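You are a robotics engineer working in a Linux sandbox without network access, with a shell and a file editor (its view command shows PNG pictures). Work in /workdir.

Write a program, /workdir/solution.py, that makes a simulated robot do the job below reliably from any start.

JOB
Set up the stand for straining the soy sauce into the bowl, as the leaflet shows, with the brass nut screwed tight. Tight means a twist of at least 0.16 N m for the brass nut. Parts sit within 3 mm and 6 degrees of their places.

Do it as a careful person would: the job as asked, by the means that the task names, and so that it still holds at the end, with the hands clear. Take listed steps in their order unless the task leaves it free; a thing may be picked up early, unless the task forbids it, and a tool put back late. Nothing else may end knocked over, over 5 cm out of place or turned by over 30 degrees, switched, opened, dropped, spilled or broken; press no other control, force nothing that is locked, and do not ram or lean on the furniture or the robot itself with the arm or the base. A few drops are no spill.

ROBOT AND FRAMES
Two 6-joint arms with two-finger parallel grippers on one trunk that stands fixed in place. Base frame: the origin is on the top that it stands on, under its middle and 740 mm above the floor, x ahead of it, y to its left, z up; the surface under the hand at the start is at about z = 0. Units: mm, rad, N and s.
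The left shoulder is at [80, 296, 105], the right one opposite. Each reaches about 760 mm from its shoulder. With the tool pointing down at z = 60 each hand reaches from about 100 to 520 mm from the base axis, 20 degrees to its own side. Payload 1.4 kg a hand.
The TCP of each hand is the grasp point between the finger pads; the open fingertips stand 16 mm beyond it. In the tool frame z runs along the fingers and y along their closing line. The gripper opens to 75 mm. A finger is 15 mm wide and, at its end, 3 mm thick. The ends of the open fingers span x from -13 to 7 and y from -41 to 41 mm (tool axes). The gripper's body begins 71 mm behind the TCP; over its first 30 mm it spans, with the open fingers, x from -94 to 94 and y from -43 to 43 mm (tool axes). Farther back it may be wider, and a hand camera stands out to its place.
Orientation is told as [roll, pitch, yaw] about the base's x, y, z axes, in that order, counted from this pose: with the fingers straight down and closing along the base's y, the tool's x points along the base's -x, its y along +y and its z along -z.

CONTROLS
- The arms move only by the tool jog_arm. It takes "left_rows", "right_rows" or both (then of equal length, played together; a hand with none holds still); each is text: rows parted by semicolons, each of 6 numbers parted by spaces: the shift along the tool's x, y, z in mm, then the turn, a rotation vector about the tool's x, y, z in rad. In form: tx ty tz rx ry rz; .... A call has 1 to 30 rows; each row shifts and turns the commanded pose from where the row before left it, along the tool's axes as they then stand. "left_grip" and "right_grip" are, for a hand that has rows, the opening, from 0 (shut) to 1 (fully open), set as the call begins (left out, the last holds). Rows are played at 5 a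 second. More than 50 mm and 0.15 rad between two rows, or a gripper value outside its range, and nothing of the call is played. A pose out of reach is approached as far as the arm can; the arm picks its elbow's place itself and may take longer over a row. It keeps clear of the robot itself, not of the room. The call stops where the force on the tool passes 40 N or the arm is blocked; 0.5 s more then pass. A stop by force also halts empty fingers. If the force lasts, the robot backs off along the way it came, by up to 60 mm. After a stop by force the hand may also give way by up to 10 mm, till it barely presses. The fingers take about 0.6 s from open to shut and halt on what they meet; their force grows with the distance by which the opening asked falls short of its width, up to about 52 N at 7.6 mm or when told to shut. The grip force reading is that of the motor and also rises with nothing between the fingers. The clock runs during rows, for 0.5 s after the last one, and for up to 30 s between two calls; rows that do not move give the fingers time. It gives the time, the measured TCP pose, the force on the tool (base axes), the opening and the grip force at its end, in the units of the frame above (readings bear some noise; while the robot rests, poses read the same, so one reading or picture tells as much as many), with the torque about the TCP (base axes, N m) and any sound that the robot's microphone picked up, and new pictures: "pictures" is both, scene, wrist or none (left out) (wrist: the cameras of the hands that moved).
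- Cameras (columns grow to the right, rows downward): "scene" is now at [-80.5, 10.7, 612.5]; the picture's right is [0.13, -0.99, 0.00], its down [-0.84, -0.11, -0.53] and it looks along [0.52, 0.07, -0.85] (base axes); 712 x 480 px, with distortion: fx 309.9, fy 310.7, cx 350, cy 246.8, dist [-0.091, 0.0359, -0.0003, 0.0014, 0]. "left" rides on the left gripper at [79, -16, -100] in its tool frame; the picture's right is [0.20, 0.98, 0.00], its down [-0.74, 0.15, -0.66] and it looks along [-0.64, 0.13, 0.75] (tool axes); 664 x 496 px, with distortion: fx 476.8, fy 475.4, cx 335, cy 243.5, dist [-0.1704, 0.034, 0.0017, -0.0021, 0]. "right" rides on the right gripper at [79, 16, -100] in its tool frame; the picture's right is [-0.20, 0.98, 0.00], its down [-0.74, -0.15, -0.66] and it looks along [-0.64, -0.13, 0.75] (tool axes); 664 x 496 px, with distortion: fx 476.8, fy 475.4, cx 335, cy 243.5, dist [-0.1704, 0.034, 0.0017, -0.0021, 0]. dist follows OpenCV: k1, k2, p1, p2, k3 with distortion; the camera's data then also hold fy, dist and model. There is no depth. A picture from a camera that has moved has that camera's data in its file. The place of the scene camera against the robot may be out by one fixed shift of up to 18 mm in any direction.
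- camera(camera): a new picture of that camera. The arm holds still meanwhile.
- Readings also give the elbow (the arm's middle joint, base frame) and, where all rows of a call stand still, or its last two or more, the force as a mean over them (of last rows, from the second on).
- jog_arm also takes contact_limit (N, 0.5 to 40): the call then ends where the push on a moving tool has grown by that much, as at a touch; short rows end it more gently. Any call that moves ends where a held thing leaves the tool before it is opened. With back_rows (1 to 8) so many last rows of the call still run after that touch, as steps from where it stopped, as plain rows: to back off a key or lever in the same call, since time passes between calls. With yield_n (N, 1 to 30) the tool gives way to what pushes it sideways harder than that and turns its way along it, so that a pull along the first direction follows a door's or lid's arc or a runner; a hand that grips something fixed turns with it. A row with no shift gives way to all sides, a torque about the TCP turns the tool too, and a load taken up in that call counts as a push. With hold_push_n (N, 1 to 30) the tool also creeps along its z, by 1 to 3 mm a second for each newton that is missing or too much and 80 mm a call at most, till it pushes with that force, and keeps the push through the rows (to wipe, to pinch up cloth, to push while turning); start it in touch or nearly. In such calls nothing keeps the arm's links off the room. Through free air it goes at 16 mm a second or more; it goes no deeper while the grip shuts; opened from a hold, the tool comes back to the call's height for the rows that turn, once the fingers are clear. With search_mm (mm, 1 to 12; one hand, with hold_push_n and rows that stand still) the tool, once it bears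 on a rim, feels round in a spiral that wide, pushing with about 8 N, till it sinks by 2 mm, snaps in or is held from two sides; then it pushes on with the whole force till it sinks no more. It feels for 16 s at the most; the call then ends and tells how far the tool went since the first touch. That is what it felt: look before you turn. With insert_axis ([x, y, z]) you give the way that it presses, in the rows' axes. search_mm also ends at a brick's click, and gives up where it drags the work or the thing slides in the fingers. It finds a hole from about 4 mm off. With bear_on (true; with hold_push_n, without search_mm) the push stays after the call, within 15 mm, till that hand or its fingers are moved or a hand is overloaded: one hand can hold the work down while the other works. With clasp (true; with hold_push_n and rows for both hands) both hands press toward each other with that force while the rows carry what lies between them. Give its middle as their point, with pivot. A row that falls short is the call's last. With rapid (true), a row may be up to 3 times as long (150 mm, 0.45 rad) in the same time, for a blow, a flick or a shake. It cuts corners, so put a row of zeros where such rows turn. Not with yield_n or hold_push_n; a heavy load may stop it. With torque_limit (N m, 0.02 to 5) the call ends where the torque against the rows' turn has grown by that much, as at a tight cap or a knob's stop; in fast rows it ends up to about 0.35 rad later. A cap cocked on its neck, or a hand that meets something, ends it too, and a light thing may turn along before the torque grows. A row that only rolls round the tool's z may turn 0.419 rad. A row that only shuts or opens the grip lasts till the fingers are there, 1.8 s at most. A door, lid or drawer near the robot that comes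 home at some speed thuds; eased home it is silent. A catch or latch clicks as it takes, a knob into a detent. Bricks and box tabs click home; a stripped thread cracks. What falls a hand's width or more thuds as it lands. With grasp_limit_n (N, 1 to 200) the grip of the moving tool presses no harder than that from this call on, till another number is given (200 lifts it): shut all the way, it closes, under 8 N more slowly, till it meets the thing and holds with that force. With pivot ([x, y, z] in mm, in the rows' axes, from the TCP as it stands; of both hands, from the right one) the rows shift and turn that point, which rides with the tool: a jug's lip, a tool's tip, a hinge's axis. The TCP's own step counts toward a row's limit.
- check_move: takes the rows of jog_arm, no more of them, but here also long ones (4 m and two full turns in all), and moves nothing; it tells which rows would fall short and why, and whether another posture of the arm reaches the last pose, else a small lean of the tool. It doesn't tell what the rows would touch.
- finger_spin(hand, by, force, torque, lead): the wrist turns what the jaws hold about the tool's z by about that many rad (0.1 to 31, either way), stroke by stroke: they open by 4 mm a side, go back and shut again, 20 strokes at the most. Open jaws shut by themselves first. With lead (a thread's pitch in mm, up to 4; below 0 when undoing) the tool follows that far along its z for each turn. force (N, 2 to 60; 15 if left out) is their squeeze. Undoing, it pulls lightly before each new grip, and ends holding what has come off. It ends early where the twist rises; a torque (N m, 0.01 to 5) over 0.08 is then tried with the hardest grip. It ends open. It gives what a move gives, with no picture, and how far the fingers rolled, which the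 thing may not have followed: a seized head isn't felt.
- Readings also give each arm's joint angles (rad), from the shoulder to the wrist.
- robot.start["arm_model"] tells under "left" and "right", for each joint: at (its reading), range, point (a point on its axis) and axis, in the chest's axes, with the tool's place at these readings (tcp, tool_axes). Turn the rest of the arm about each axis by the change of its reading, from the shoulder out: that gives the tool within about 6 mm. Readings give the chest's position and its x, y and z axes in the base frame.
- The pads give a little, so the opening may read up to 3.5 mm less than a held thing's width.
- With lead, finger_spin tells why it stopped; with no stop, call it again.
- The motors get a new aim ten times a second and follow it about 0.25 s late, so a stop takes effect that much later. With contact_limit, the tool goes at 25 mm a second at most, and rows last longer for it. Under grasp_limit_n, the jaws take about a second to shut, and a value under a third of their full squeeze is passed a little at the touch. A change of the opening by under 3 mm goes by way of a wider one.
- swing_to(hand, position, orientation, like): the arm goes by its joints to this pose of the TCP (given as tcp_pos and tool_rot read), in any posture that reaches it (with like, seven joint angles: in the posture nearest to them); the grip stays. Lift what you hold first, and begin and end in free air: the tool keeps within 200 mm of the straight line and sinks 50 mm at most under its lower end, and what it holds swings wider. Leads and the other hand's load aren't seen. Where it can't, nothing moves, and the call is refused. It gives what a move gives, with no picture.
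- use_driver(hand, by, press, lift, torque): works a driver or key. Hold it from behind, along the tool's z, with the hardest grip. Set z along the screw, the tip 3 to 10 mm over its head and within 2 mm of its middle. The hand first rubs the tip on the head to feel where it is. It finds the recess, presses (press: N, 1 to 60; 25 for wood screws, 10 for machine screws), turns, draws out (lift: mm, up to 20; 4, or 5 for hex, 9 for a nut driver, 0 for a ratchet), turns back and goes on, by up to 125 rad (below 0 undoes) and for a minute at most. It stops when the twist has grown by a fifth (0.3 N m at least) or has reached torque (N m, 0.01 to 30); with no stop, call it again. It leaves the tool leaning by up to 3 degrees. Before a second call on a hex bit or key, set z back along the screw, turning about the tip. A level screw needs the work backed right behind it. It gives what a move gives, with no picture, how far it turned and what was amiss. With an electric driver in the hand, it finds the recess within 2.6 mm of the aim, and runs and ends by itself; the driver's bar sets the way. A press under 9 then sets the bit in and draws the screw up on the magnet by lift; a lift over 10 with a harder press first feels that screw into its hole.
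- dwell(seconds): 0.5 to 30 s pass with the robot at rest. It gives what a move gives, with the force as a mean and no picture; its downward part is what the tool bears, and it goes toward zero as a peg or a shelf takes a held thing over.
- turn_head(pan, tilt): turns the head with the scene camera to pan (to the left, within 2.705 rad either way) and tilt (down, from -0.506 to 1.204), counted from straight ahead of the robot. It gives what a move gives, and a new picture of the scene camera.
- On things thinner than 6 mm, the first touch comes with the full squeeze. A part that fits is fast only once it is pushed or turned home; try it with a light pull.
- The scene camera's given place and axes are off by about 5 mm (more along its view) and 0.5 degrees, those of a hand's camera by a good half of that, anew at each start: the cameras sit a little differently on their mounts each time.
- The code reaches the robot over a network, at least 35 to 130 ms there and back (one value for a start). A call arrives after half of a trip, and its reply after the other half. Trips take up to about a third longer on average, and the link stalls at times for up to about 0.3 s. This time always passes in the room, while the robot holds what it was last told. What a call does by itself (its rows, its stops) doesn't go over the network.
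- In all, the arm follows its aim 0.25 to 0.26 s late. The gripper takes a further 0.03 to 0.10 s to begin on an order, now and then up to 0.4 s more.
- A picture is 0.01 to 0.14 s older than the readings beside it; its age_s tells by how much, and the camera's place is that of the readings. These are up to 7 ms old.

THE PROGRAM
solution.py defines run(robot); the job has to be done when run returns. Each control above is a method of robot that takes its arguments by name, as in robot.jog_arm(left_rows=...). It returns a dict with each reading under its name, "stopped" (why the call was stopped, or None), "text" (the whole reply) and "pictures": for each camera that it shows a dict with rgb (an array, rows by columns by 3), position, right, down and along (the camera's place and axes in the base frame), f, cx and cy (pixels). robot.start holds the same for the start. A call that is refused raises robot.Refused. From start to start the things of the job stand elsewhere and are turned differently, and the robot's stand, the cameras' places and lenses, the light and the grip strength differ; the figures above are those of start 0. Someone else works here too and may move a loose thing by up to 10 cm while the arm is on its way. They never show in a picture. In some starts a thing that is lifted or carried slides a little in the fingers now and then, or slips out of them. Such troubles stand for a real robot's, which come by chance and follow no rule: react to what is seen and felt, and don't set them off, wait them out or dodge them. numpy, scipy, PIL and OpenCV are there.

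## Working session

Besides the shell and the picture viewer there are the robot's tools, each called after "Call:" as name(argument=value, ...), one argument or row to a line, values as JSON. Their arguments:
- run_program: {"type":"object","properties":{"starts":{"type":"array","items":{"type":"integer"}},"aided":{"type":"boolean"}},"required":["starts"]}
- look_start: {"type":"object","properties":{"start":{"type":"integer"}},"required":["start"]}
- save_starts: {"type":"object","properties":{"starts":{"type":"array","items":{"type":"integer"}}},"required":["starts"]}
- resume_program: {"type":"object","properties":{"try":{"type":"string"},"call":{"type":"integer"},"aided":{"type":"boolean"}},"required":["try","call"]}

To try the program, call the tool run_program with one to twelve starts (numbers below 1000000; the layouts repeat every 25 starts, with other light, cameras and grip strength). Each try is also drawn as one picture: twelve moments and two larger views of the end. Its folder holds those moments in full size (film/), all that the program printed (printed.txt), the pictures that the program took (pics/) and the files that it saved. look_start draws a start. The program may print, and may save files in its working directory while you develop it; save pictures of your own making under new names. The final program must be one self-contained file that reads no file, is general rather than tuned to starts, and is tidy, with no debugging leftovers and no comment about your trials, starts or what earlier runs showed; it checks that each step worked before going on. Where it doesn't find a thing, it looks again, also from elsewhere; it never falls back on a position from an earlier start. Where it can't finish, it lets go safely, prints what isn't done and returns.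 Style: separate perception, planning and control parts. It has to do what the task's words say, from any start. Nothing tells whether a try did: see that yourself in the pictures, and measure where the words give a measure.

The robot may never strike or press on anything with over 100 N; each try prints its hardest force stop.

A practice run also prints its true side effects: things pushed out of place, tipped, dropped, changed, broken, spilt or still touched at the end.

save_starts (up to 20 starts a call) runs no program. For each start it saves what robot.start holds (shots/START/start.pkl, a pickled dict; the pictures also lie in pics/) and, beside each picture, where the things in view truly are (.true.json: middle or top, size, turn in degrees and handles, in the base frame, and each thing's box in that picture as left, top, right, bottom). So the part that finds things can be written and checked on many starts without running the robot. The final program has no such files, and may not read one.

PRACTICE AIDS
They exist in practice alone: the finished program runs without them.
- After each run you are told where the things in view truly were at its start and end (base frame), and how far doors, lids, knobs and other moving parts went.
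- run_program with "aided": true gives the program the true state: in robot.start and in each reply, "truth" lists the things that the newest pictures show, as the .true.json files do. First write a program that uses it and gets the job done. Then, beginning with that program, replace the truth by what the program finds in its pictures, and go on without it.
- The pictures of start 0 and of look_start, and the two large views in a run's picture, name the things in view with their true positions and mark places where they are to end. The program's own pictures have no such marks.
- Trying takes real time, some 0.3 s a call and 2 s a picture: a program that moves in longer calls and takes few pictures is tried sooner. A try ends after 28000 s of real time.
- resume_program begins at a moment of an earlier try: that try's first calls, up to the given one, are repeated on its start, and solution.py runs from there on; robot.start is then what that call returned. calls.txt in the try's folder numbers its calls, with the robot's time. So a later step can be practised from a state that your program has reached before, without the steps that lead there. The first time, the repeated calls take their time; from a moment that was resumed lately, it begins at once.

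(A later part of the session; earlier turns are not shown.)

```bash
cd /workdir; cat src/30_view.py src/32_fit.py src/34_belief.py
```

```text
# =============================================================================
# Perception: pictures
# =============================================================================

def ramp(values, zero, one):
    return np.clip((values - zero) / (one - zero), 0, 1)


class View:
    """One picture with its lens: projection, edges and colours."""

    def __init__(self, picture):
        self.picture, self.rgb = picture, picture["rgb"]
        self.size = np.array(self.rgb.shape[1::-1])
        self.focal = np.array([picture["f"], picture["fy"]])
        self.centre = np.array([picture["cx"], picture["cy"]])
        self.distortion = np.array(picture["dist"], float)
        self.told_pose = shift(*picture["position"])
        self.told_pose[:3, :3] = Rotation.from_matrix(
            np.array([picture["right"], picture["down"], picture["along"]]).T).as_matrix()
        self.smooth = 16 * np.sqrt(cv2.GaussianBlur(self.rgb.astype(np.float32), (0, 0), 0.7) + 8)
        self.covered = np.zeros(self.rgb.shape[:2], bool)
        self.white = np.ones(3, np.float32)
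        self.colour_maps = {}

    def project(self, points):
        flat = points[..., :2] / np.maximum(points[..., 2:], 1e-3)
        square = np.minimum((flat * flat).sum(-1, keepdims=True), 2.2)
        k1, k2, p1, p2, k3 = self.distortion
        bent = (flat * (1 + square * (k1 + square * (k2 + square * k3)))
                + 2 * flat[..., :1] * flat[..., 1:] * [p1, p2] + (square + 2 * flat * flat) * [p2, p1])
        return bent * self.focal + self.centre

    def rays(self, pixels):
        matrix = np.array([[self.focal[0], 0, self.centre[0]], [0, self.focal[1], self.centre[1]], [0, 0, 1]])
        flat = cv2.undistortPointsIter(np.array(pixels, float).reshape(-1, 1, 2), matrix, self.distortion,
                                       None, None, (cv2.TERM_CRITERIA_COUNT, 20, 0))[:, 0]
        return np.c_[flat, np.ones(len(flat))]

    def lookup(self, image, pixels):
        index = np.clip(np.round(pixels), 0, self.size - 1).astype(int)
        return image[index[..., 1], index[..., 0]]

    def shows(self, points, border=4):
        """Which points (camera axes) fall on the uncovered picture."""
        pixels = self.project(points)
        return ((norm(points[:, :2]) < 1.48 * points[:, 2]) & (points[:, 2] > 20) & (pixels > border).all(1)
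                & (pixels < self.size - 1 - border).all(1) & ~self.lookup(self.covered, pixels))

    def silhouette(self, solid, pose, grow=0):
        """The pixels that a solid covers, widened by some pixels."""
        mask = np.zeros(self.covered.shape, np.uint8)
        corners = apply(pose, solid.vertices)[solid.faces[solid.facing(inverse(pose)[:3, 3])]]
        corners = corners[(corners[..., 2] > 10).all(1)]
        rims = corners[:, :, None] + (np.roll(corners, -1, 1) - corners)[:, :, None] * np.arange(3)[:, None] / 3
        for polygon in np.clip(self.project(rims.reshape(-1, 9, 3)), -4000, 4000):
            cv2.fillPoly(mask, [np.round(polygon).astype(np.int32)], 1)
        return cv2.dilate(mask, cv2.getStructuringElement(cv2.MORPH_ELLIPSE, (2 * grow + 1,) * 2)) > 0

    def contour(self, pose, points, directions):
        """Pixels and normals of contour points, and how a step of the pose moves each pixel."""
        seen = apply(pose, points)
        pixels = self.project(seen)
        gradients = (self.project(seen[:, None] + 0.01 * pose[:3, :3].T) - pixels[:, None]) / 0.01
        tangents = unit((gradients * directions[..., None]).sum(1))
        gradients = np.swapaxes(gradients, 1, 2)
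        motion = np.concatenate([gradients, np.cross(points[:, None], gradients)], 2)
        return pixels, np.c_[tangents[:, 1], -tangents[:, 0]], motion

    def edges(self, pixels, normals, reach):
        """The four clearest edges across each normal: their offsets, and strengths from 0 to 1."""
        offsets = np.arange(-reach - 1, reach + 1.25, 0.5)
        centres = pixels[:, None] + offsets[:, None] * normals[:, None]
        tangents = np.c_[-normals[:, 1], normals[:, 0]]
        grid = centres[:, None] + np.array([-1.5, 0, 1.5])[:, None, None] * tangents[:, None, None]
        lines = cv2.remap(self.smooth, grid.reshape(-1, len(offsets), 2).astype(np.float32), None, cv2.INTER_CUBIC,
                          borderMode=cv2.BORDER_REPLICATE).reshape(len(pixels), 3, -1, 3)
        mean = lines.mean(1)
        rise = norm(mean[:, 2:] - mean[:, :-2])
        before, here, after = rise[:, :-2], rise[:, 1:-1], rise[:, 2:]
        peak = (here >= before) & (here > after) & ~self.lookup(self.covered, centres[:, 2:-2])
        places = offsets[2:-2] + 0.25 * peak * (before - after) / np.minimum(before - 2 * here + after, -1e-6)
        clarity = peak * np.maximum(here - norm(lines[:, 2, 2:-2] - lines[:, 0, 2:-2]) * 2 / 3 - 0.8, 0)
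        best = np.argsort(-clarity, 1)[:, :4]
        return np.take_along_axis(places, best, 1), np.take_along_axis(clarity / (clarity + 4), best, 1)

    @cached_property
    def edge_maps(self):
        """For eight directions, how well each pixel suits an edge with that normal."""
        dx, dy = (cv2.Sobel(self.smooth, cv2.CV_32F, i, 1 - i) / 8 for i in (1, 0))
        xx, xy, yy = (dx * dx).sum(2), (dx * dy).sum(2), (dy * dy).sum(2)
        clarity = np.maximum(np.sqrt(xx + yy) - 0.8, 0) * ~self.covered
        angle = np.arctan2(2 * xy, xx - yy) / 2
        maps = []
        for index in range(8):
            suited = (clarity / (clarity + 4) * np.cos(angle - index * np.pi / 8) ** 16).astype(np.float32)
            suited = cv2.GaussianBlur(cv2.dilate(suited, np.ones((3, 3))), (0, 0), 1.5)
            maps.append(suited - cv2.GaussianBlur(suited, (0, 0), 10))
        return np.stack(maps, -1)

    def shrunk(self, factor):
        """The same view with fewer pixels."""
        size = tuple(np.round(self.size * factor).astype(int).tolist())
        scale = size / self.size
        (cx, cy), (f, fy) = (self.centre + 0.5) * scale - 0.5, self.focal * scale
        small = View(dict(self.picture, rgb=cv2.resize(self.rgb, size, interpolation=cv2.INTER_AREA),
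                          f=f, fy=fy, cx=cx, cy=cy))
        small.covered = cv2.resize(self.covered.astype(np.uint8), size, interpolation=cv2.INTER_NEAREST) > 0
        small.white = self.white
        return small

    def daylight(self):
        """The camera's colour cast, taken from the bright things in this picture."""
        pixels = self.rgb[::4, ::4].reshape(-1, 3).astype(np.float32)
        pixels = pixels[pixels.max(1) < 250]
        bright = pixels[pixels.min(1) >= np.percentile(pixels.min(1), 70)]
        return np.median(bright / bright.mean(1, keepdims=True), 0)

    @cached_property
    def tints(self):
        """The channels divided by their mean, their range, and the brightness relative to the picture's."""
        balanced = cv2.GaussianBlur(self.rgb.astype(np.float32), (0, 0), 0.6) / self.white
        level = balanced.mean(2)
        shares = np.moveaxis(balanced / (level + 6)[..., None], 2, 0)
        return *shares, np.ptp(shares, axis=0), level / np.percentile(level[~self.covered], 60)

    def colour(self, name):
        """How well each pixel suits a named colour, from 0 to 1."""
        if name not in self.colour_maps:
            self.colour_maps[name] = (COLOURS[name](*self.tints) * ~self.covered).astype(np.float32)
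        return self.colour_maps[name]


COLOURS = {
    "red": lambda r, g, b, vivid, light: ramp(r - g, 0.5, 0.85) * ramp(g - b, 0.5, 0.35),
    "yellow": lambda r, g, b, vivid, light: ramp(g - b, 0.42, 0.62) * ramp(r - g, -0.1, 0.1),
    "green": lambda r, g, b, vivid, light: ramp(g - np.maximum(r, b), 0.3, 0.5),
    "pale green": lambda r, g, b, vivid, light: ramp(g - r, 0.14, 0.22) * ramp(g - b, 0.08, 0.16),
    "blue": lambda r, g, b, vivid, light: ramp(b - r, 0.22, 0.35) * ramp(b - g, 0.1, 0.18),
    "teal": lambda r, g, b, vivid, light: ramp(g - r, 0.3, 0.42) * ramp(abs(g - b), 0.16, 0.1),
    "wood": lambda r, g, b, vivid, light: ramp(r - g, 0.1, 0.17) * ramp(g - b, 0.1, 0.17) * ramp(light, 0.4, 0.55),
    "white": lambda r, g, b, vivid, light: ramp(vivid, 0.22, 0.12) * ramp(light, 0.9, 1.15),
    "black": lambda r, g, b, vivid, light: ramp(vivid, 0.5, 0.3) * ramp(light, 0.45, 0.3),
    "slate": lambda r, g, b, vivid, light: ramp(vivid, 0.2, 0.1) * ramp(light, 0.9, 0.72),
    "steel": lambda r, g, b, vivid, light: ramp(vivid, 0.28, 0.16) * ramp(light, 0.15, 0.27) * ramp(light, 1.3, 1.0),
}
# =============================================================================
# Perception: fitting outlines to a picture
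# =============================================================================

def visible_outline(view, solid, pose, others, spacing):
    """The contour points of a solid that neither it nor any other (solid, pose) hides."""
    outline = solid.outline(pose, spacing / view.focal[0])
    seen = apply(pose, outline[0])
    keep = view.shows(seen)
    for blocker, place in [(solid, pose), *others]:
        keep[keep] = ~blocker.hides(place, seen[keep])
    return [column[keep] for column in outline]


def direction_bins(normals):
    return np.round(np.arctan2(normals[:, 1], normals[:, 0]) * 8 / np.pi).astype(int) % 8


class Fit:
    """Moves some solids, within a joint Gaussian prior, till their outlines lie on a picture's edges.

    Poses are in the camera's axes.  The result is `step` (six numbers a solid, in its own axes),
    the `information` that the picture holds on it, and each solid's `support`.
    """

    def __init__(self, view, solids, poses, prior, others=()):
        self.view, self.solids, self.start, self.prior, self.others = view, solids, poses, prior, list(others)
        self.step = np.zeros(len(prior))
        self.information = np.zeros_like(prior)
        self.support = np.zeros(len(solids))
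        self.trace()

    @property
    def poses(self):
        return self.start @ from_step(self.step.reshape(-1, 6))

    def trace(self):
        """Pick the contour points that can be seen from the present poses."""
        placed = list(zip(self.solids, self.poses))
        self.outlines = []
        for index, (solid, pose) in enumerate(placed):
            size = solid.radius * self.view.focal[0] / norm(apply(pose, solid.middle[None])[0])
            rest = placed[:index] + placed[index + 1:] + self.others
            self.outlines.append(visible_outline(self.view, solid, pose, rest, np.clip(size / 12, 2.5, 8)))
        self.counts = np.array([len(outline[0]) for outline in self.outlines])
        self.owners = np.repeat(np.arange(len(placed)), self.counts)

    def contours(self):
        parts = [self.view.contour(pose, *outline[:2]) for pose, outline in zip(self.poses, self.outlines)]
        pixels, normals, own_motion = (np.concatenate(column) for column in zip(*parts))
        motion = np.zeros((len(pixels), 2, len(self.solids), 6))
        motion[np.arange(len(pixels)), :, self.owners] = own_motion
        return pixels, normals, motion.reshape(len(pixels), 2, -1)

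    def search(self):
        """Likely steps, found by random trials that close in on the best ones."""
        pixels, normals, motion = (array[::1 + len(self.owners) // 260] for array in self.contours())
        values, vectors = np.linalg.eigh(self.prior)
        root = vectors * np.sqrt(np.maximum(values, 0))
        _, sizes, modes = np.linalg.svd((motion @ root).reshape(-1, len(root)), full_matrices=False)
        sizes = sizes[:10] / np.sqrt(len(pixels))
        basis = root @ modes[:10].T
        if sizes[0] < 1.5:
            return [self.step]
        moves = np.moveaxis(motion @ basis, (0, 1, 2), (2, 0, 1)).astype(np.float32)
        maps, bins, (width, height) = self.view.edge_maps.ravel(), direction_bins(normals), self.view.size

        def scores(trials):
            trials = trials.astype(np.float32)
            columns = np.clip(trials @ moves[0] + np.float32(pixels[:, 0] + 0.5), 0, width - 1).astype(np.int32)
            rows = np.clip(trials @ moves[1] + np.float32(pixels[:, 1] + 0.5), 0, height - 1).astype(np.int32)
            return maps[(rows * width + columns) * 8 + bins].sum(1) - 0.25 * (trials ** 2).sum(1)

        random = np.random.default_rng(0)
        batches = int(np.clip(np.prod(1 + sizes[:3]) / 100, 1, 10))
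        trials = random.normal(size=(batches, 2000, len(sizes))) * 1.2
        marks = np.concatenate([scores(batch) for batch in trials])
        leaders = np.vstack([np.zeros(len(sizes)), trials.reshape(-1, len(sizes))[np.argsort(-marks)[:23]]])
        for reach in (4, 3, 2.5, 2, 1.5, 1):
            jitter = random.normal(size=(len(leaders), 100, len(sizes))) * np.minimum(reach / sizes / 2, 0.8)
            jitter[:, 0] = 0
            trials = leaders[:, None] + jitter
            marks = scores(trials.reshape(-1, len(sizes))).reshape(len(leaders), -1)
            leaders = trials[np.arange(len(leaders)), marks.argmax(1)]
        chosen = []
        for leader in leaders[np.argsort(-marks.max(1))[:8]]:
            if len(chosen) < 3 and all(norm((leader - other) * sizes) > 3 for other in chosen):
                chosen.append(leader)
        return [basis @ leader for leader in chosen]

    def settle(self, widths):
        """Soft matching of contour points to nearby edges, with a shrinking capture width (pixels).

        Each solid may seem a little fatter or thinner than it is, so that thin things tell little of their distance.
        """
        if len(self.owners) < 8:
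            return -np.inf
        size, stiffness = len(self.step), np.linalg.inv(self.prior)
        outward = np.vstack([outline[2] for outline in self.outlines])
        ranges = np.array([norm(apply(pose, solid.middle[None])[0]) for solid, pose in zip(self.solids, self.start)])
        firmness = np.diag(np.hypot(0.08, 0.2 * ranges / self.view.focal[0]) ** -2)
        for width in widths:
            pixels, normals, motion = self.contours()
            slopes = (motion * normals[..., None]).sum(1)
            swelling = (slopes.reshape(len(slopes), -1, 6)[..., :3] * outward[:, None]).sum(2)
            slopes = np.c_[slopes, swelling]
            offsets, strengths = self.view.edges(pixels, normals, int(2.5 * width + 2))
            change = np.zeros(slopes.shape[1])
            for _ in range(3):
                likeness = strengths * np.exp(-0.5 * ((offsets - (slopes @ change)[:, None]) / width) ** 2)
                shares = likeness / (likeness.sum(1, keepdims=True) + 0.15)
                normal = slopes.T @ (slopes * shares.sum(1)[:, None]) / (1.5 * width) ** 2
                pull = slopes.T @ (shares * offsets).sum(1) / (1.5 * width) ** 2
                pull[:size] -= stiffness @ self.step
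                change = np.linalg.solve(normal + block_diag(stiffness, firmness), pull)
            self.step = self.step + change[:size]
        shared = normal[:size, size:]
        self.information = normal[:size, :size] - shared @ np.linalg.solve(normal[size:, size:] + firmness, shared.T)
        hits = np.minimum(2 * likeness.max(1), 1)
        self.support = np.bincount(self.owners, hits, len(self.solids)) / np.maximum(self.counts, 1)
        return hits.sum() - 0.5 * self.step @ stiffness @ self.step

    def solve(self, tries=3):
        if len(self.owners) < 8:
            return self
        starts = self.search()[:tries]
        if len(starts) > 1:
            results = []
            for self.step in starts:
                results.append((self.settle((2.0, 1.3, 0.9)), self.step))
            starts = [max(results, key=lambda result: result[0])[1]]
        self.step = starts[0]
        self.trace()
        self.settle((2.0, 1.4, 1.0))
        self.trace()
        self.settle((0.8, 0.6))
        return self
# =============================================================================
# Perception: what is believed about the arms, the cameras and the things
# =============================================================================

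class Filter:
    """An extended Kalman filter whose state grows by blocks of six numbers."""

    def __init__(self):
        self.mean, self.covariance = np.zeros(0), np.zeros((0, 0))

    def add(self, covariance, mean=0.0):
        block = slice(len(self.mean), len(self.mean) + 6)
        self.mean, self.covariance = np.pad(self.mean, (0, 6)), np.pad(self.covariance, (0, 6))
        self.fade(block, 0.0, covariance)
        self.mean[block] = mean
        return block

    def fade(self, block, kept, covariance):
        """Keep a share of what is known about a block, and fill up with fresh uncertainty."""
        self.mean[block] *= kept
        self.covariance[block] *= kept
        self.covariance[:, block] *= kept
        self.covariance[block, block] += (1 - kept ** 2) * covariance

    def linearise(self, poses_of):
        """Some poses at the present mean, and the slopes of their steps over the state."""
        size = len(self.mean)
        poses = poses_of(self.mean + 1e-5 * np.eye(size + 1, size, -1))
        return poses[0], to_step(inverse(poses[0]) @ poses[1:]).reshape(size, -1).T / 1e-5

    def absorb(self, poses_of, noise, fit):
        """Take in a fit that began from this filter's prediction."""
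        before = self.mean
        for _ in range(3):
            poses, slopes = self.linearise(poses_of)
            prior = slopes @ self.covariance @ slopes.T + noise
            predicted = to_step(inverse(fit.start) @ poses).ravel() + slopes @ (before - self.mean)
            blend = np.linalg.inv(np.eye(len(prior)) + fit.information @ prior)
            pull = np.linalg.solve(fit.prior, fit.step) + fit.information @ (fit.step - predicted)
            self.mean = before + self.covariance @ slopes.T @ blend @ pull
        gain = self.covariance @ slopes.T
        self.covariance = self.covariance - gain @ blend @ fit.information @ gain.T
        self.covariance = (self.covariance + self.covariance.T) / 2


class Arm:
    """Where an arm and its camera truly are, given what its motors read."""
    STRAY = spread(0.6, 0.002)

    def __init__(self, belief, side):
        self.belief, self.side = belief, side
        self.foot = belief.add(spread(7, 0.012))
        self.offsets = belief.add(spread(0.015, 0.04))
        self.backlash = belief.add(spread(0.001, 0.001), (0.0047, 0.0009, 0.0005, 0.0008, 0.003, 0.003))
        self.flex = belief.add(spread(0.001, 0.003), (0, 0.0007, 0.001, 0.0075, 0.006, 0.003))
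        self.mount = belief.add(spread((1.5, 1.5, 3), 0.004))
        self.stray = belief.add(self.STRAY)
        self.readings, self.lag, self.opening = np.zeros(6), np.zeros(6), FULL_OPENING
        self.load = None   # the body that it holds
        self.looks = 0     # pictures that have told where it truly is

    def note(self, readings, lag, opening):
        """Take in new readings; lag tells from -1 to 1 on which side of its command each joint rests."""
        change = abs(readings - self.readings).max() / 0.3 + abs(lag - self.lag).mean() / 4
        self.belief.fade(self.stray, np.exp(-change), self.STRAY)
        self.readings, self.lag, self.opening = readings, lag, opening

    @property
    def play(self):
        return self.belief.mean[self.backlash]

    @property
    def posture(self):
        """The readings as they would be without play in the gears; plans are made in these terms."""
        return self.readings + self.play * self.lag

    def load_torques(self, joints):
        if self.load is None:
            return np.zeros_like(joints)
        balance = self.load.kind.centre(self.load.anchor)
        return tool_torques(joints, balance, -GRAVITY * self.load.kind.mass * UP)

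    def bends(self, posture, state=None):
        """The true joint angles less the posture."""
        state = self.belief.mean if state is None else state
        return state[..., self.offsets] + state[..., self.flex] * (weight_torques(posture) + self.load_torques(posture))

    def base(self, state=None):
        state = self.belief.mean if state is None else state
        return ARM_FEET[self.side] @ from_step(state[..., self.foot])

    def pose(self, state=None):
        """The true pose of the tool."""
        state = self.belief.mean if state is None else state
        joints = self.readings + state[..., self.backlash] * self.lag + self.bends(self.readings, state)
        return self.base(state) @ tool_pose(joints) @ from_step(state[..., self.stray])

    def lens(self, state=None):
        """The camera's pose in tool axes."""
        state = self.belief.mean if state is None else state
        return CAMERA_MOUNTS[self.side] @ from_step(state[..., self.mount])

    def camera(self, state=None):
        return self.pose(state) @ self.lens(state)

    def posture_for(self, tools):
        """The postures in which the tool would truly have these poses."""
        joints = solve_joints(inverse(self.base()) @ tools @ from_step(-self.belief.mean[self.stray]))
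        return joints - self.bends(joints)

    def spheres(self):
        """Centres and radii of spheres round the whole arm as it stands."""
        links = self.base() @ link_poses(self.posture + self.bends(self.posture))
        centres, radii = hand_spheres(self.side, round(self.opening))
        return np.vstack([link_centres(links), apply(self.pose(), centres)]), np.r_[LINK_RADII, radii]


class Head:
    """Where the scene camera truly is, given where it is told to be."""
    STRAY = spread(0.3, 0.002)

    def __init__(self, belief):
        self.belief, self.told, self.looks = belief, np.eye(4), 0
        self.foot = belief.add(spread(8, 0.002))
        self.mount = belief.add(spread((3, 3, 5), 0.008))
        self.stray = belief.add(self.STRAY)

    def note(self, told):
        self.belief.fade(self.stray, np.exp(-norm(to_step(inverse(self.told) @ told)[3:]) / 0.1), self.STRAY)
        self.told = told

    def camera(self, state=None):
        state = self.belief.mean if state is None else state
        return from_step(state[..., self.foot]) @ self.told @ from_step(state[..., self.mount] + state[..., self.stray])


class Body:
    """A thing on the table, in a hand, or seated on another thing."""

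    def __init__(self, belief, kind):
        self.belief, self.kind, self.solid = belief, kind, kind.solid
        self.block = belief.add(np.eye(6))
        self.carrier, self.anchor = None, np.eye(4)
        self.trusted = False

    def put(self, carrier, pose, covariance):
        """Forget what was known: the thing is near this pose in its carrier's axes (None: the table's)."""
        self.carrier, self.anchor = carrier, pose
        self.belief.fade(self.block, 0.0, covariance)

    def relative(self, state=None):
        state = self.belief.mean if state is None else state
        return self.anchor @ from_step(state[..., self.block])

    def pose(self, state=None):
        return self.relative(state) if self.carrier is None else self.carrier.pose(state) @ self.relative(state)
```

```bash
cd /workdir; cat src/36_world.py src/38_find.py src/40_room.py
```

```text
class World:
    """All that is believed, and the ways in which pictures change it."""

    def __init__(self):
        self.belief = Filter()
        self.arms = {side: Arm(self.belief, side) for side in SIDES}
        self.head = Head(self.belief)
        self.bodies = []
        self.white = {}           # each camera's colour cast
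        self.table_depth = None   # how far inside the table's edge each spot of the grid lies

    def add(self, kind):
        self.bodies.append(Body(self.belief, kind))
        return self.bodies[-1]

    def view(self, name, picture):
        """A picture with the robot's own parts masked out."""
        view = View(picture)
        view.source = self.arms.get(name, self.head)
        self.recall(view)
        seen = inverse(view.source.camera())
        mask = np.zeros(view.covered.shape, np.uint8)
        for arm in self.arms.values():
            centres, radii = arm.spheres()
            own = arm is view.source
            fingers = inverse(arm.lens()) if own else seen @ arm.pose()
            mask[view.silhouette(finger_solid(arm.opening), fingers, 3)] = 1
            if own:
                mask[rack_row(view, arm):] = 1
                continue
            for centre, radius in zip(apply(seen, centres[radii > 5]), radii[radii > 5]):
                if centre[2] > radius and norm(centre[:2]) < 1.6 * centre[2]:
                    pixel = view.project(centre).astype(int).tolist()
                    cv2.circle(mask, pixel, int(radius / centre[2] * view.focal[0]) + 2, 1, -1)
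        view.covered = mask > 0
        view.white = self.white.setdefault(name, view.daylight())
        return view

    def align_fingers(self, arm, picture):
        """Learn how a hand's camera sits from a picture of its empty fingers against a plain background."""
        def poses_of(state):
            return inverse(arm.lens(state))[..., None, :, :]

        view, solid = View(picture), finger_solid(arm.opening)
        view.covered[rack_row(view, arm):] = True
        poses, slopes = self.belief.linearise(poses_of)
        noise = spread(0.15, 0.002)
        fit = Fit(view, [solid], poses, slopes @ self.belief.covariance @ slopes.T + noise).solve()
        if fit.support[0] > 0.4:
            self.belief.absorb(poses_of, noise, fit)
        return fit.support[0]

    def top_at(self, spots):
        """The height of the table, board or base at each spot."""
        heights = np.zeros(len(spots))
        for body in self.bodies:
            if body.solid in FLAT_SOLIDS:
                slab = body.solid.pieces[0]
                inside = slab.distance(apply(inverse(body.pose()), np.c_[spots, np.full(len(spots), 4.0)])) < 0
                heights[inside] = slab.vertices[:, 2].max()
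        return heights

    def is_open(self, spots, skip=()):
        """Which spots are in front of the leaflet and not taken by the robot or by a known thing."""
        free = norm(spots) > 65
        for foot in ARM_FEET.values():
            free &= (abs(spots - foot[:2, 3]) > FOOT.pieces[0].vertices.max(0)[:2]).any(1)
        for body in self.bodies:
            if body in skip or body.solid in FLAT_SOLIDS or body.carrier is not None:
                continue
            if body.kind is LEAFLET:
                x, y, _ = apply(inverse(body.pose()), np.c_[spots, np.zeros(len(spots))]).T
                free &= (x < body.solid.low[0]) | ((abs(y) > body.solid.high[1]) & (x < 0))
            else:
                hull = ConvexHull(apply(body.pose(), body.solid.vertices)[:, :2]).equations
                free &= (spots @ hull[:, :2].T + hull[:, 2]).max(1) > (-12 if body.kind in (RING_ARM, POST) else 5)
        return free

    def recall(self, view):
        """Turn the believed scene camera to where it was for a picture."""
        if view.source is self.head:
            self.head.note(view.told_pose)

    def placed(self, view, skip=()):
        """Solids and their poses in a camera's axes, for all things but some."""
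        seen = inverse(view.source.camera())
        return [(body.solid, seen @ body.pose()) for body in self.bodies if body not in skip]

    def in_view(self, view, body):
        points = apply(inverse(view.source.camera()) @ body.pose(), body.solid.cloud)
        return view.shows(points).sum() >= 5

    def register(self, view, bodies, needed=0.45):
        """Fit things to a picture and learn from those that it bears out.  Returns each one's support."""
        self.recall(view)
        bodies = [body for body in bodies if self.in_view(view, body)]
        verdict = {}
        while bodies:
            def poses_of(state):
                return inverse(view.source.camera(state))[..., None, :, :] @ np.stack([b.pose(state) for b in bodies], -3)

            poses, slopes = self.belief.linearise(poses_of)
            noise = block_diag(*[fit_noise(view, body.solid, pose) for body, pose in zip(bodies, poses)])
            prior = slopes @ self.belief.covariance @ slopes.T + noise
            fit = Fit(view, [body.solid for body in bodies], poses, prior, self.placed(view, bodies)).solve()
            verdict.update({body: support for body, support, count in zip(bodies, fit.support, fit.counts) if count >= 25})
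            good = (fit.support >= needed) & (fit.counts >= 10)
            if good.all():
                self.belief.absorb(poses_of, noise, fit)
                view.source.looks += 1
                break
            bodies = list(itertools.compress(bodies, good))
        return verdict


def rack_row(view, arm):
    """The row of a hand's picture below which its own gripper's body may show."""
    return int(view.project(apply(inverse(arm.lens()), np.array([(7.0, 0, -62)])))[0, 1]) - 25


def fit_noise(view, solid, pose):
    """What a fitted pose is off by however many edges bear it out: blur and the model's own errors."""
    middle = apply(pose, solid.middle[None])[0]
    across = 0.08 + 0.12 * norm(middle) / view.focal[0]
    ray = pose[:3, :3].T @ unit(middle)
    noise = spread(across, across / solid.radius)
    noise[:3, :3] += np.outer(ray, ray) * (across * norm(middle) / solid.radius) ** 2
    about = adjoint(shift(*solid.middle))
    return about @ noise @ about.T
# =============================================================================
# Perception: finding things
# =============================================================================

TABLE_SHAPE = (220, 90)
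TABLE_GRID = np.stack(np.meshgrid(np.arange(TABLE_SHAPE[1]), np.arange(TABLE_SHAPE[0]) - 110), -1).reshape(-1, 2) * 8.0


@dataclass
class Sighting:
    score: float
    pose: np.ndarray


def resting_spread(kind, pose):
    """How far a sighted thing may be from its resting pose: loose parts can lie tilted on an edge."""
    upright = spread((4, 4, 3), (0.1, 0.1, 0.12)) if kind.width else spread((8, 8, 0.3), (0.002, 0.002, 0.04))
    middle = apply(pose, kind.solid.middle[None])[0]
    carry = adjoint(inverse(pose) @ shift(*middle))
    return carry @ upright @ carry.T


def facing_patches(view, solid, pose):
    """Pixels of a solid's coloured patches that face the camera, by colour."""
    points, normals, colours, _ = solid.patches
    seen = apply(pose, points)
    keep = ((normals @ pose[:3, :3].T * unit(seen)).sum(1) < -0.25) & view.shows(seen)
    keep[keep] = ~solid.hides(pose, seen[keep])
    return {name: view.project(seen[keep & (colours == name)]) for name in np.unique(colours[keep])}


def colour_match(view, patches, moves=np.zeros((1, 2))):
    shares = [view.lookup(view.colour(name), pixels[:40] + moves[:, None] if len(pixels) < 40 else
                          pixels[::len(pixels) // 20] + moves[:, None]).mean(1) for name, pixels in patches.items()]
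    return np.mean(shares, 0) if shares else np.zeros(len(moves))


def colour_marks(world, view, kind):
    """For each spot of the table, how much a picture shows a patch of a thing's colour and size there."""
    seen, solid = inverse(view.source.camera()), kind.solid
    colour = view.colour(solid.colours[solid.colours != ""][-1]).copy()
    for body in world.bodies:
        if body.kind in (TUB, BASE) and kind.width:
            colour[view.silhouette(body.solid, seen @ body.pose(), 1)] *= 0.3
    points = apply(seen, np.c_[TABLE_GRID, np.full(len(TABLE_GRID), solid.middle[2] + 4)])
    pixels, sums = view.project(points), cv2.integral(colour)
    half = np.sort(solid.high - solid.low)[1] / 2 * view.focal[0] / np.maximum(points[:, 2:], 20)

    def mean_within(reach):
        (left, top), (right, bottom) = (np.clip(pixels + way * reach + 1, 0, view.size).astype(int).T for way in (-1, 1))
        total = sums[bottom, right] - sums[top, right] - sums[bottom, left] + sums[top, left]
        return total / np.maximum((right - left) * (bottom - top), 1)

    return (mean_within(0.8 * half) - mean_within(1.8 * half)) * view.shows(points)


def table_spots(world, views):
    """Which spots of the grid lie on the table: those within the hull of all the wood and boards seen."""
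    wood = np.zeros(len(TABLE_GRID), bool)
    for view in views:
        points = apply(inverse(view.told_pose), np.c_[TABLE_GRID, np.zeros(len(TABLE_GRID))])
        wood |= view.shows(points) & (view.lookup(cv2.blur(view.colour("wood"), (7, 7)), view.project(points)) > 0.7)
    wood |= world.top_at(TABLE_GRID) > 0
    count, labels = cv2.connectedComponents(wood.reshape(TABLE_SHAPE).astype(np.uint8))
    largest = np.bincount(labels.ravel(), minlength=2)[1:].argmax() + 1
    hull = ConvexHull(TABLE_GRID[labels.ravel() == largest]).equations
    return -(TABLE_GRID @ hull[:, :2].T + hull[:, 2]).max(1)


def likely_spots(world, views, kind, skip, vain):
    """The free spots that best match a thing's colour, each with the view that shows it most fully."""
    marks = []
    for view in views:
        world.recall(view)
        marks.append(colour_marks(world, view, kind))
    marks = np.max(marks, 0) * (world.is_open(TABLE_GRID, skip) & (world.table_depth > 0) if kind.width else 1)
    for spot in vain:
        marks[norm(TABLE_GRID - spot) < 40] = 0
    for _ in range(8):
        if marks.max() < 0.02:
            return
        spot = TABLE_GRID[marks.argmax()]
        marks[norm(TABLE_GRID - spot) < max(kind.solid.radius, 30)] = 0
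        yield spot, clearest_view(views, spot, kind.solid.radius)


def clearest_view(views, spot, radius):
    points = apply(shift(*spot, 15) @ circle(12), np.array([(radius, 0, 0), (radius / 2, 0, 0)])).reshape(-1, 3)
    seen = [apply(inverse(view.told_pose), points) for view in views]
    return views[np.argmax([view.shows(ring).mean() + 0.1 * unit(ring)[:, 2].mean() for view, ring in zip(views, seen)])]


def guesses_near(world, view, kind, spot, reach, groups):
    """Resting poses within reach of a spot, scored by how the picture's edges and colours suit them."""
    camera, solid = view.source.camera(), kind.solid
    place = shift(*spot, world.top_at(spot[None])[0] if kind.width else 0.0)
    scale = view.focal[0] / norm(place[:3, 3] + solid.middle[2] * UP - camera[:3, 3])
    factor = min(1.0, 38 / (scale * solid.radius))
    small = view.shrunk(factor) if factor < 0.9 else view
    span = reach * scale * small.size[0] / view.size[0]
    moves = np.stack(np.meshgrid(*[np.arange(-span, span + 1, 1.5)] * 2), -1).reshape(-1, 2)
    width, height = small.size
    guesses = []
    for unusual, group in enumerate(kind.resting_poses[:groups]):
        for pose in place @ group:
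            seen = inverse(camera) @ pose
            outline = visible_outline(small, solid, seen, (), 2.5)
            if len(outline[0]) < 12:
                continue
            pixels, normals, _ = small.contour(seen, *outline[:2])
            columns, rows = (np.clip(pixels[:, axis] + moves[:, axis, None] + 0.5, 0, last).astype(np.int32)
                             for axis, last in enumerate((width - 1, height - 1)))
            edges = small.edge_maps.ravel()[(rows * width + columns) * 8 + direction_bins(normals)]
            marks = 3 * edges.sum(1) / (len(pixels) + 10) + 0.5 * colour_match(small, facing_patches(small, solid, seen), moves)
            middle = apply(pose, solid.middle[None])[0]
            pixel = small.project(apply(seen, solid.middle[None])[0]) + moves[marks.argmax()]
            ray = camera[:3, :3] @ small.rays(pixel)[0]
            moved = camera[:3, 3] + ray * (middle[2] - camera[2, 3]) / ray[2] - middle
            guesses.append(Sighting(marks.max() - 0.05 * bool(unusual), shift(*moved) @ pose))
    return guesses


def examine(world, view, kind, guess, skip):
    """Refine a guess at full resolution and score it anew."""
    camera, solid = view.source.camera(), kind.solid
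    seen = inverse(camera) @ guess.pose
    prior = resting_spread(kind, guess.pose)
    blockers = [(other, pose) for other, pose in world.placed(view, skip) if other not in FLAT_SOLIDS]
    fit = Fit(view, [solid], seen[None], prior, blockers).solve(tries=1)
    if fit.counts[0] < 12:
        return Sighting(0.0, guess.pose)
    pixels, normals, _ = fit.contours()
    standout = view.lookup(view.edge_maps, pixels)[np.arange(len(pixels)), direction_bins(normals)].mean()
    edges = (0.6 * fit.support[0] + 1.4 * standout) * fit.counts[0] / (fit.counts[0] + 10)
    unlikely = 0.003 * fit.step @ np.linalg.solve(prior, fit.step) + 0.04 * (tilt_of(guess.pose) > 0.1)
    colours = colour_match(view, facing_patches(view, solid, fit.poses[0]))[0]
    cloud = apply(fit.poses[0], solid.cloud)
    taken = max([(other.distance(apply(inverse(pose), cloud)) < 3).mean() for other, pose in blockers], default=0)
    return Sighting(edges + 0.4 * colours - unlikely - 2 * max(taken - 0.1, 0), camera @ fit.poses[0])


def sight(world, view, kind, spot, reach, skip=(), groups=None, tries=3):
    """The best-fitting pose of a thing near a spot; groups limits how many ways of lying are tried."""
    world.recall(view)
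    guesses = sorted(guesses_near(world, view, kind, spot, reach, groups), key=lambda guess: -guess.score)
    guesses = [guess for guess in guesses[:tries] if guess.score > max(0.3, guesses[0].score - 0.3)]
    sightings = [examine(world, view, kind, guess, skip) for guess in guesses]
    return max(sightings, key=lambda sighting: sighting.score, default=Sighting(0.0, shift(*spot, 0)))


def find(world, views, kind, skip=(), vain=()):
    """The best sighting of a thing anywhere in some views: first as it usually stands, then in any way.

    Spots where it has been sought in vain are left out.
    """
    best = Sighting(0.0, np.eye(4))
    for groups in (1, None):
        for spot, view in likely_spots(world, views, kind, skip, vain):
            sighting = sight(world, view, kind, spot, 20 if kind.width else 80, skip, groups)
            best = max(best, sighting, key=lambda each: each.score)
            if best.score > 1.0:
                break
        if best.score > 0.85:
            break
    return best
# =============================================================================
# Planning: free space and routes
# =============================================================================

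JOINT_REACH_LOW = np.array([-2.0, -1.2, 0.45, -1.465, -1.35, -1.87])
JOINT_REACH_HIGH = np.array([2.0, 1.95, 2.9, 1.465, 1.35, 1.87])
ROUTE_GAP = 18.0


@dataclass
class Obstacle:
    low: np.ndarray
    high: np.ndarray
    distance: object

    @classmethod
    def of_solid(cls, solid, pose):
        corners, back = apply(pose, solid.corners), inverse(pose)
        return cls(corners.min(0), corners.max(0), lambda points: solid.distance(apply(back, points)))

    @classmethod
    def of_capsule(cls, start, end, radius):
        start, end = np.array(start, float), np.array(end, float)
        return cls(np.minimum(start, end) - radius, np.maximum(start, end) + radius,
                   lambda points: segment_distance(points, start, end) - radius)

    @classmethod
    def of_spheres(cls, centres, radii):
        def distance(points):
            return np.min([norm(points - centre) - radius for centre, radius in zip(centres, radii)], 0)

        return cls((centres - radii[:, None]).min(0), (centres + radii[:, None]).max(0), distance)


def gaps_to(obstacles, points, radii, enough):
    """For each set of spheres, the gap to the nearest obstacle; gaps beyond enough are not told apart."""
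    gaps = np.full(len(points), float(enough))
    points, reach = np.ascontiguousarray(np.moveaxis(points, 2, 0), np.float32), np.float32(radii + enough)
    low, high = points - reach, points + reach
    lowest, highest = low.min(2).T, high.max(2).T
    for obstacle in obstacles:
        near = np.nonzero((lowest < obstacle.high).all(1) & (highest > obstacle.low).all(1) & (gaps > -15))[0]
        within = (low[:, near] < obstacle.high[:, None, None]) & (high[:, near] > obstacle.low[:, None, None])
        rows, columns = np.nonzero(within.all(0))
        if len(rows):
            np.minimum.at(gaps, near[rows], obstacle.distance(points[:, near[rows], columns].T) - radii[columns])
    return gaps


def arm_obstacles(arm):
    """An arm as it stands, with what it holds."""
    centres, radii = arm.spheres()
    groups = [slice(0, 7), slice(7, len(LINK_RADII)), np.nonzero(radii[len(LINK_RADII):] > 5)[0] + len(LINK_RADII)]
    fingers = apply(arm.pose(), np.array([(x, y * (arm.opening / 2 + 5), z) for y in (-1, 1)
                                          for x, z in [(-3, 4), (-14, -22), (-15, -48), (-50, -48)]]))
    return ([Obstacle.of_spheres(centres[group], radii[group]) for group in groups]
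            + [Obstacle.of_spheres(fingers, np.tile([13.0, 23.0, 26.0, 26.0], 2))]
            + [Obstacle.of_solid(body.solid, body.pose()) for body in [arm.load] if body])


def strain(postures):
    """How awkward postures are: near the ends of the joints, or far out.  Infinite where out of reach."""
    margins = np.minimum(postures - JOINT_REACH_LOW, JOINT_REACH_HIGH - postures)
    wrist = (UPPER_ARM * np.sin(postures[..., 1]) - FOREARM_RISE * np.cos(postures[..., 1] + postures[..., 2])
             + FOREARM * np.sin(postures[..., 1] + postures[..., 2]))
    costs = (np.exp(-np.maximum(margins, 0) / 0.12).sum(-1) + 0.3 * postures[..., 4] ** 2 + 0.08 * postures[..., 5] ** 2
             + (wrist / 450) ** 2 + np.exp(-wrist / 40))
    return np.where((margins > 0).all(-1) & (wrist > -10), costs, np.inf)


class Room:
    """What one arm has to keep clear of."""

    def __init__(self, world, arm, skip=(), alone=False):
        self.arm, self.base, self.bends = arm, arm.base(), arm.bends(arm.posture)
        self.doubt = 24.0 * 0.3 ** arm.looks
        self.obstacles = [Obstacle.of_solid(body.solid, body.pose()) for body in world.bodies
                          if body not in skip and body.carrier not in world.arms.values()]
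        self.obstacles += [Obstacle.of_capsule(*capsule) for capsule in MAST]
        for other in world.arms.values():
            x, y, z = ARM_FEET[other.side][:3, 3]
            self.obstacles.append(Obstacle.of_solid(FOOT, shift(x, y, 0)))
            if other is not arm and not alone:
                self.obstacles += arm_obstacles(other)

    def postures(self, tools):
        return solve_joints(inverse(self.base) @ tools) - self.bends

    def tools(self, postures):
        return self.base @ tool_pose(postures + self.bends)

    def gaps_of(self, points, radii, enough):
        """For each set of spheres, the gap to the table or the nearest obstacle."""
        gaps = gaps_to(self.obstacles, points, radii, enough + self.doubt)
        return np.minimum(gaps, (points[..., 2] - radii).min(1)) - self.doubt

    def gaps(self, postures, opening, cargo=np.zeros((0, 3)), enough=12.0):
        """The gap that the arm, its hand and some carried points (tool axes) leave in each posture."""
        if len(postures) > 600:
            return np.concatenate([self.gaps(chunk, opening, cargo, enough) for chunk in np.array_split(postures, 2)])
        links = self.base @ link_poses(postures + self.bends)
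        centres, radii = hand_spheres(self.arm.side, round(opening))
        centres, radii = np.vstack([centres, cargo]), np.r_[radii, np.zeros(len(cargo))]
        hand, moving = apply(links[:, 5] @ WRIST_TO_TOOL, centres), LINK_INDEX > 1
        gaps = self.gaps_of(np.concatenate([link_centres(links)[:, moving], hand], 1),
                            np.r_[LINK_RADII[moving], radii], enough)
        outer = (radii > 5) | (np.arange(len(radii)) % 4 == 0)
        own = segment_distance(hand[:, outer], links[:, 1, None, :3, 3], links[:, 2, None, :3, 3]) - radii[outer]
        return np.minimum(gaps, own.min(1) - 45)

    def route(self, goal):
        """Corners of a short joint path to a posture, found in a road map whose edges are checked on demand."""
        arm, start = self.arm, self.arm.posture
        cargo = apply(arm.load.relative(), arm.load.solid.cloud) if arm.load else np.zeros((0, 3))

        def gaps(postures):
            return self.gaps(postures, arm.opening, cargo, ROUTE_GAP)

        ends = np.array([start, goal])
        end_gaps, end_marks = gaps(ends) - 2.5, self.marks(ends)

        def is_free(postures):
            away = norm(self.marks(postures)[:, None] - end_marks).max(2)
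            return gaps(postures) >= np.minimum((end_gaps + 0.12 * np.maximum(away - 15, 0)).min(1), ROUTE_GAP - 0.1)

        def edge_is_free(a, b):
            length = norm(np.diff(self.marks(np.linspace(a, b, 6)), axis=0)).max(1).sum()
            return is_free(np.linspace(a, b, 2 + int(length / 7))).all()

        if edge_is_free(start, goal):
            return ends
        random = np.random.default_rng(0)
        for count in (60, 200):
            nodes = self.waypoints(ends, random, count)
            nodes = np.vstack([ends, nodes[is_free(nodes)]])
            marks = self.marks(nodes)
            lengths = norm(marks[:, None] - marks).mean(2) + 40 * norm(nodes[:, None] - nodes) + 30
            lengths[0, 1] = lengths[1, 0] = np.inf
            checked = np.zeros(lengths.shape, bool)
            for _ in range(3 * count):
                total, previous = dijkstra(lengths, indices=1, return_predecessors=True)
                if not np.isfinite(total[0]):
                    break
                path = [0]
                while path[-1] != 1:
                    path.append(previous[path[-1]])
                for a, b in zip(path, path[1:]):
                    if not (checked[a, b] or edge_is_free(nodes[a], nodes[b])):
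                        lengths[a, b] = lengths[b, a] = np.inf
                        break
                    checked[a, b] = checked[b, a] = True
                else:
                    return nodes[path]
        raise Setback(f"no free route for the {arm.side} arm")

    def marks(self, postures):
        """Three points of the hand, by which its travel is measured."""
        return apply(self.tools(postures), np.array([(0.0, 0, 10), (80, 0, -100), (-44, 0, -166)]))

    def waypoints(self, ends, random, count):
        """Postures that may lead round obstacles: the ends backed off or raised, and others between them."""
        tools = self.tools(ends)
        eased = [shift(0, 0, rise) @ tools @ shift(0, 0, -back) for rise in (0, 40, 90, 160) for back in (0, 50, 110)]
        eased = self.postures(np.concatenate(eased[1:]))
        eased = np.vstack([eased[np.isfinite(strain(eased))], PARKED, [(end[0], *PARKED[1:]) for end in ends]])
        pairs = np.vstack([ends, eased])[random.integers(len(eased) + 2, size=(2, count))]
        mixed = pairs[0] + (pairs[1] - pairs[0]) * random.random((count, 1)) + random.normal(size=(count, 6)) * 0.18
        return np.vstack([eased, np.clip(mixed, JOINT_REACH_LOW, JOINT_REACH_HIGH)])
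```

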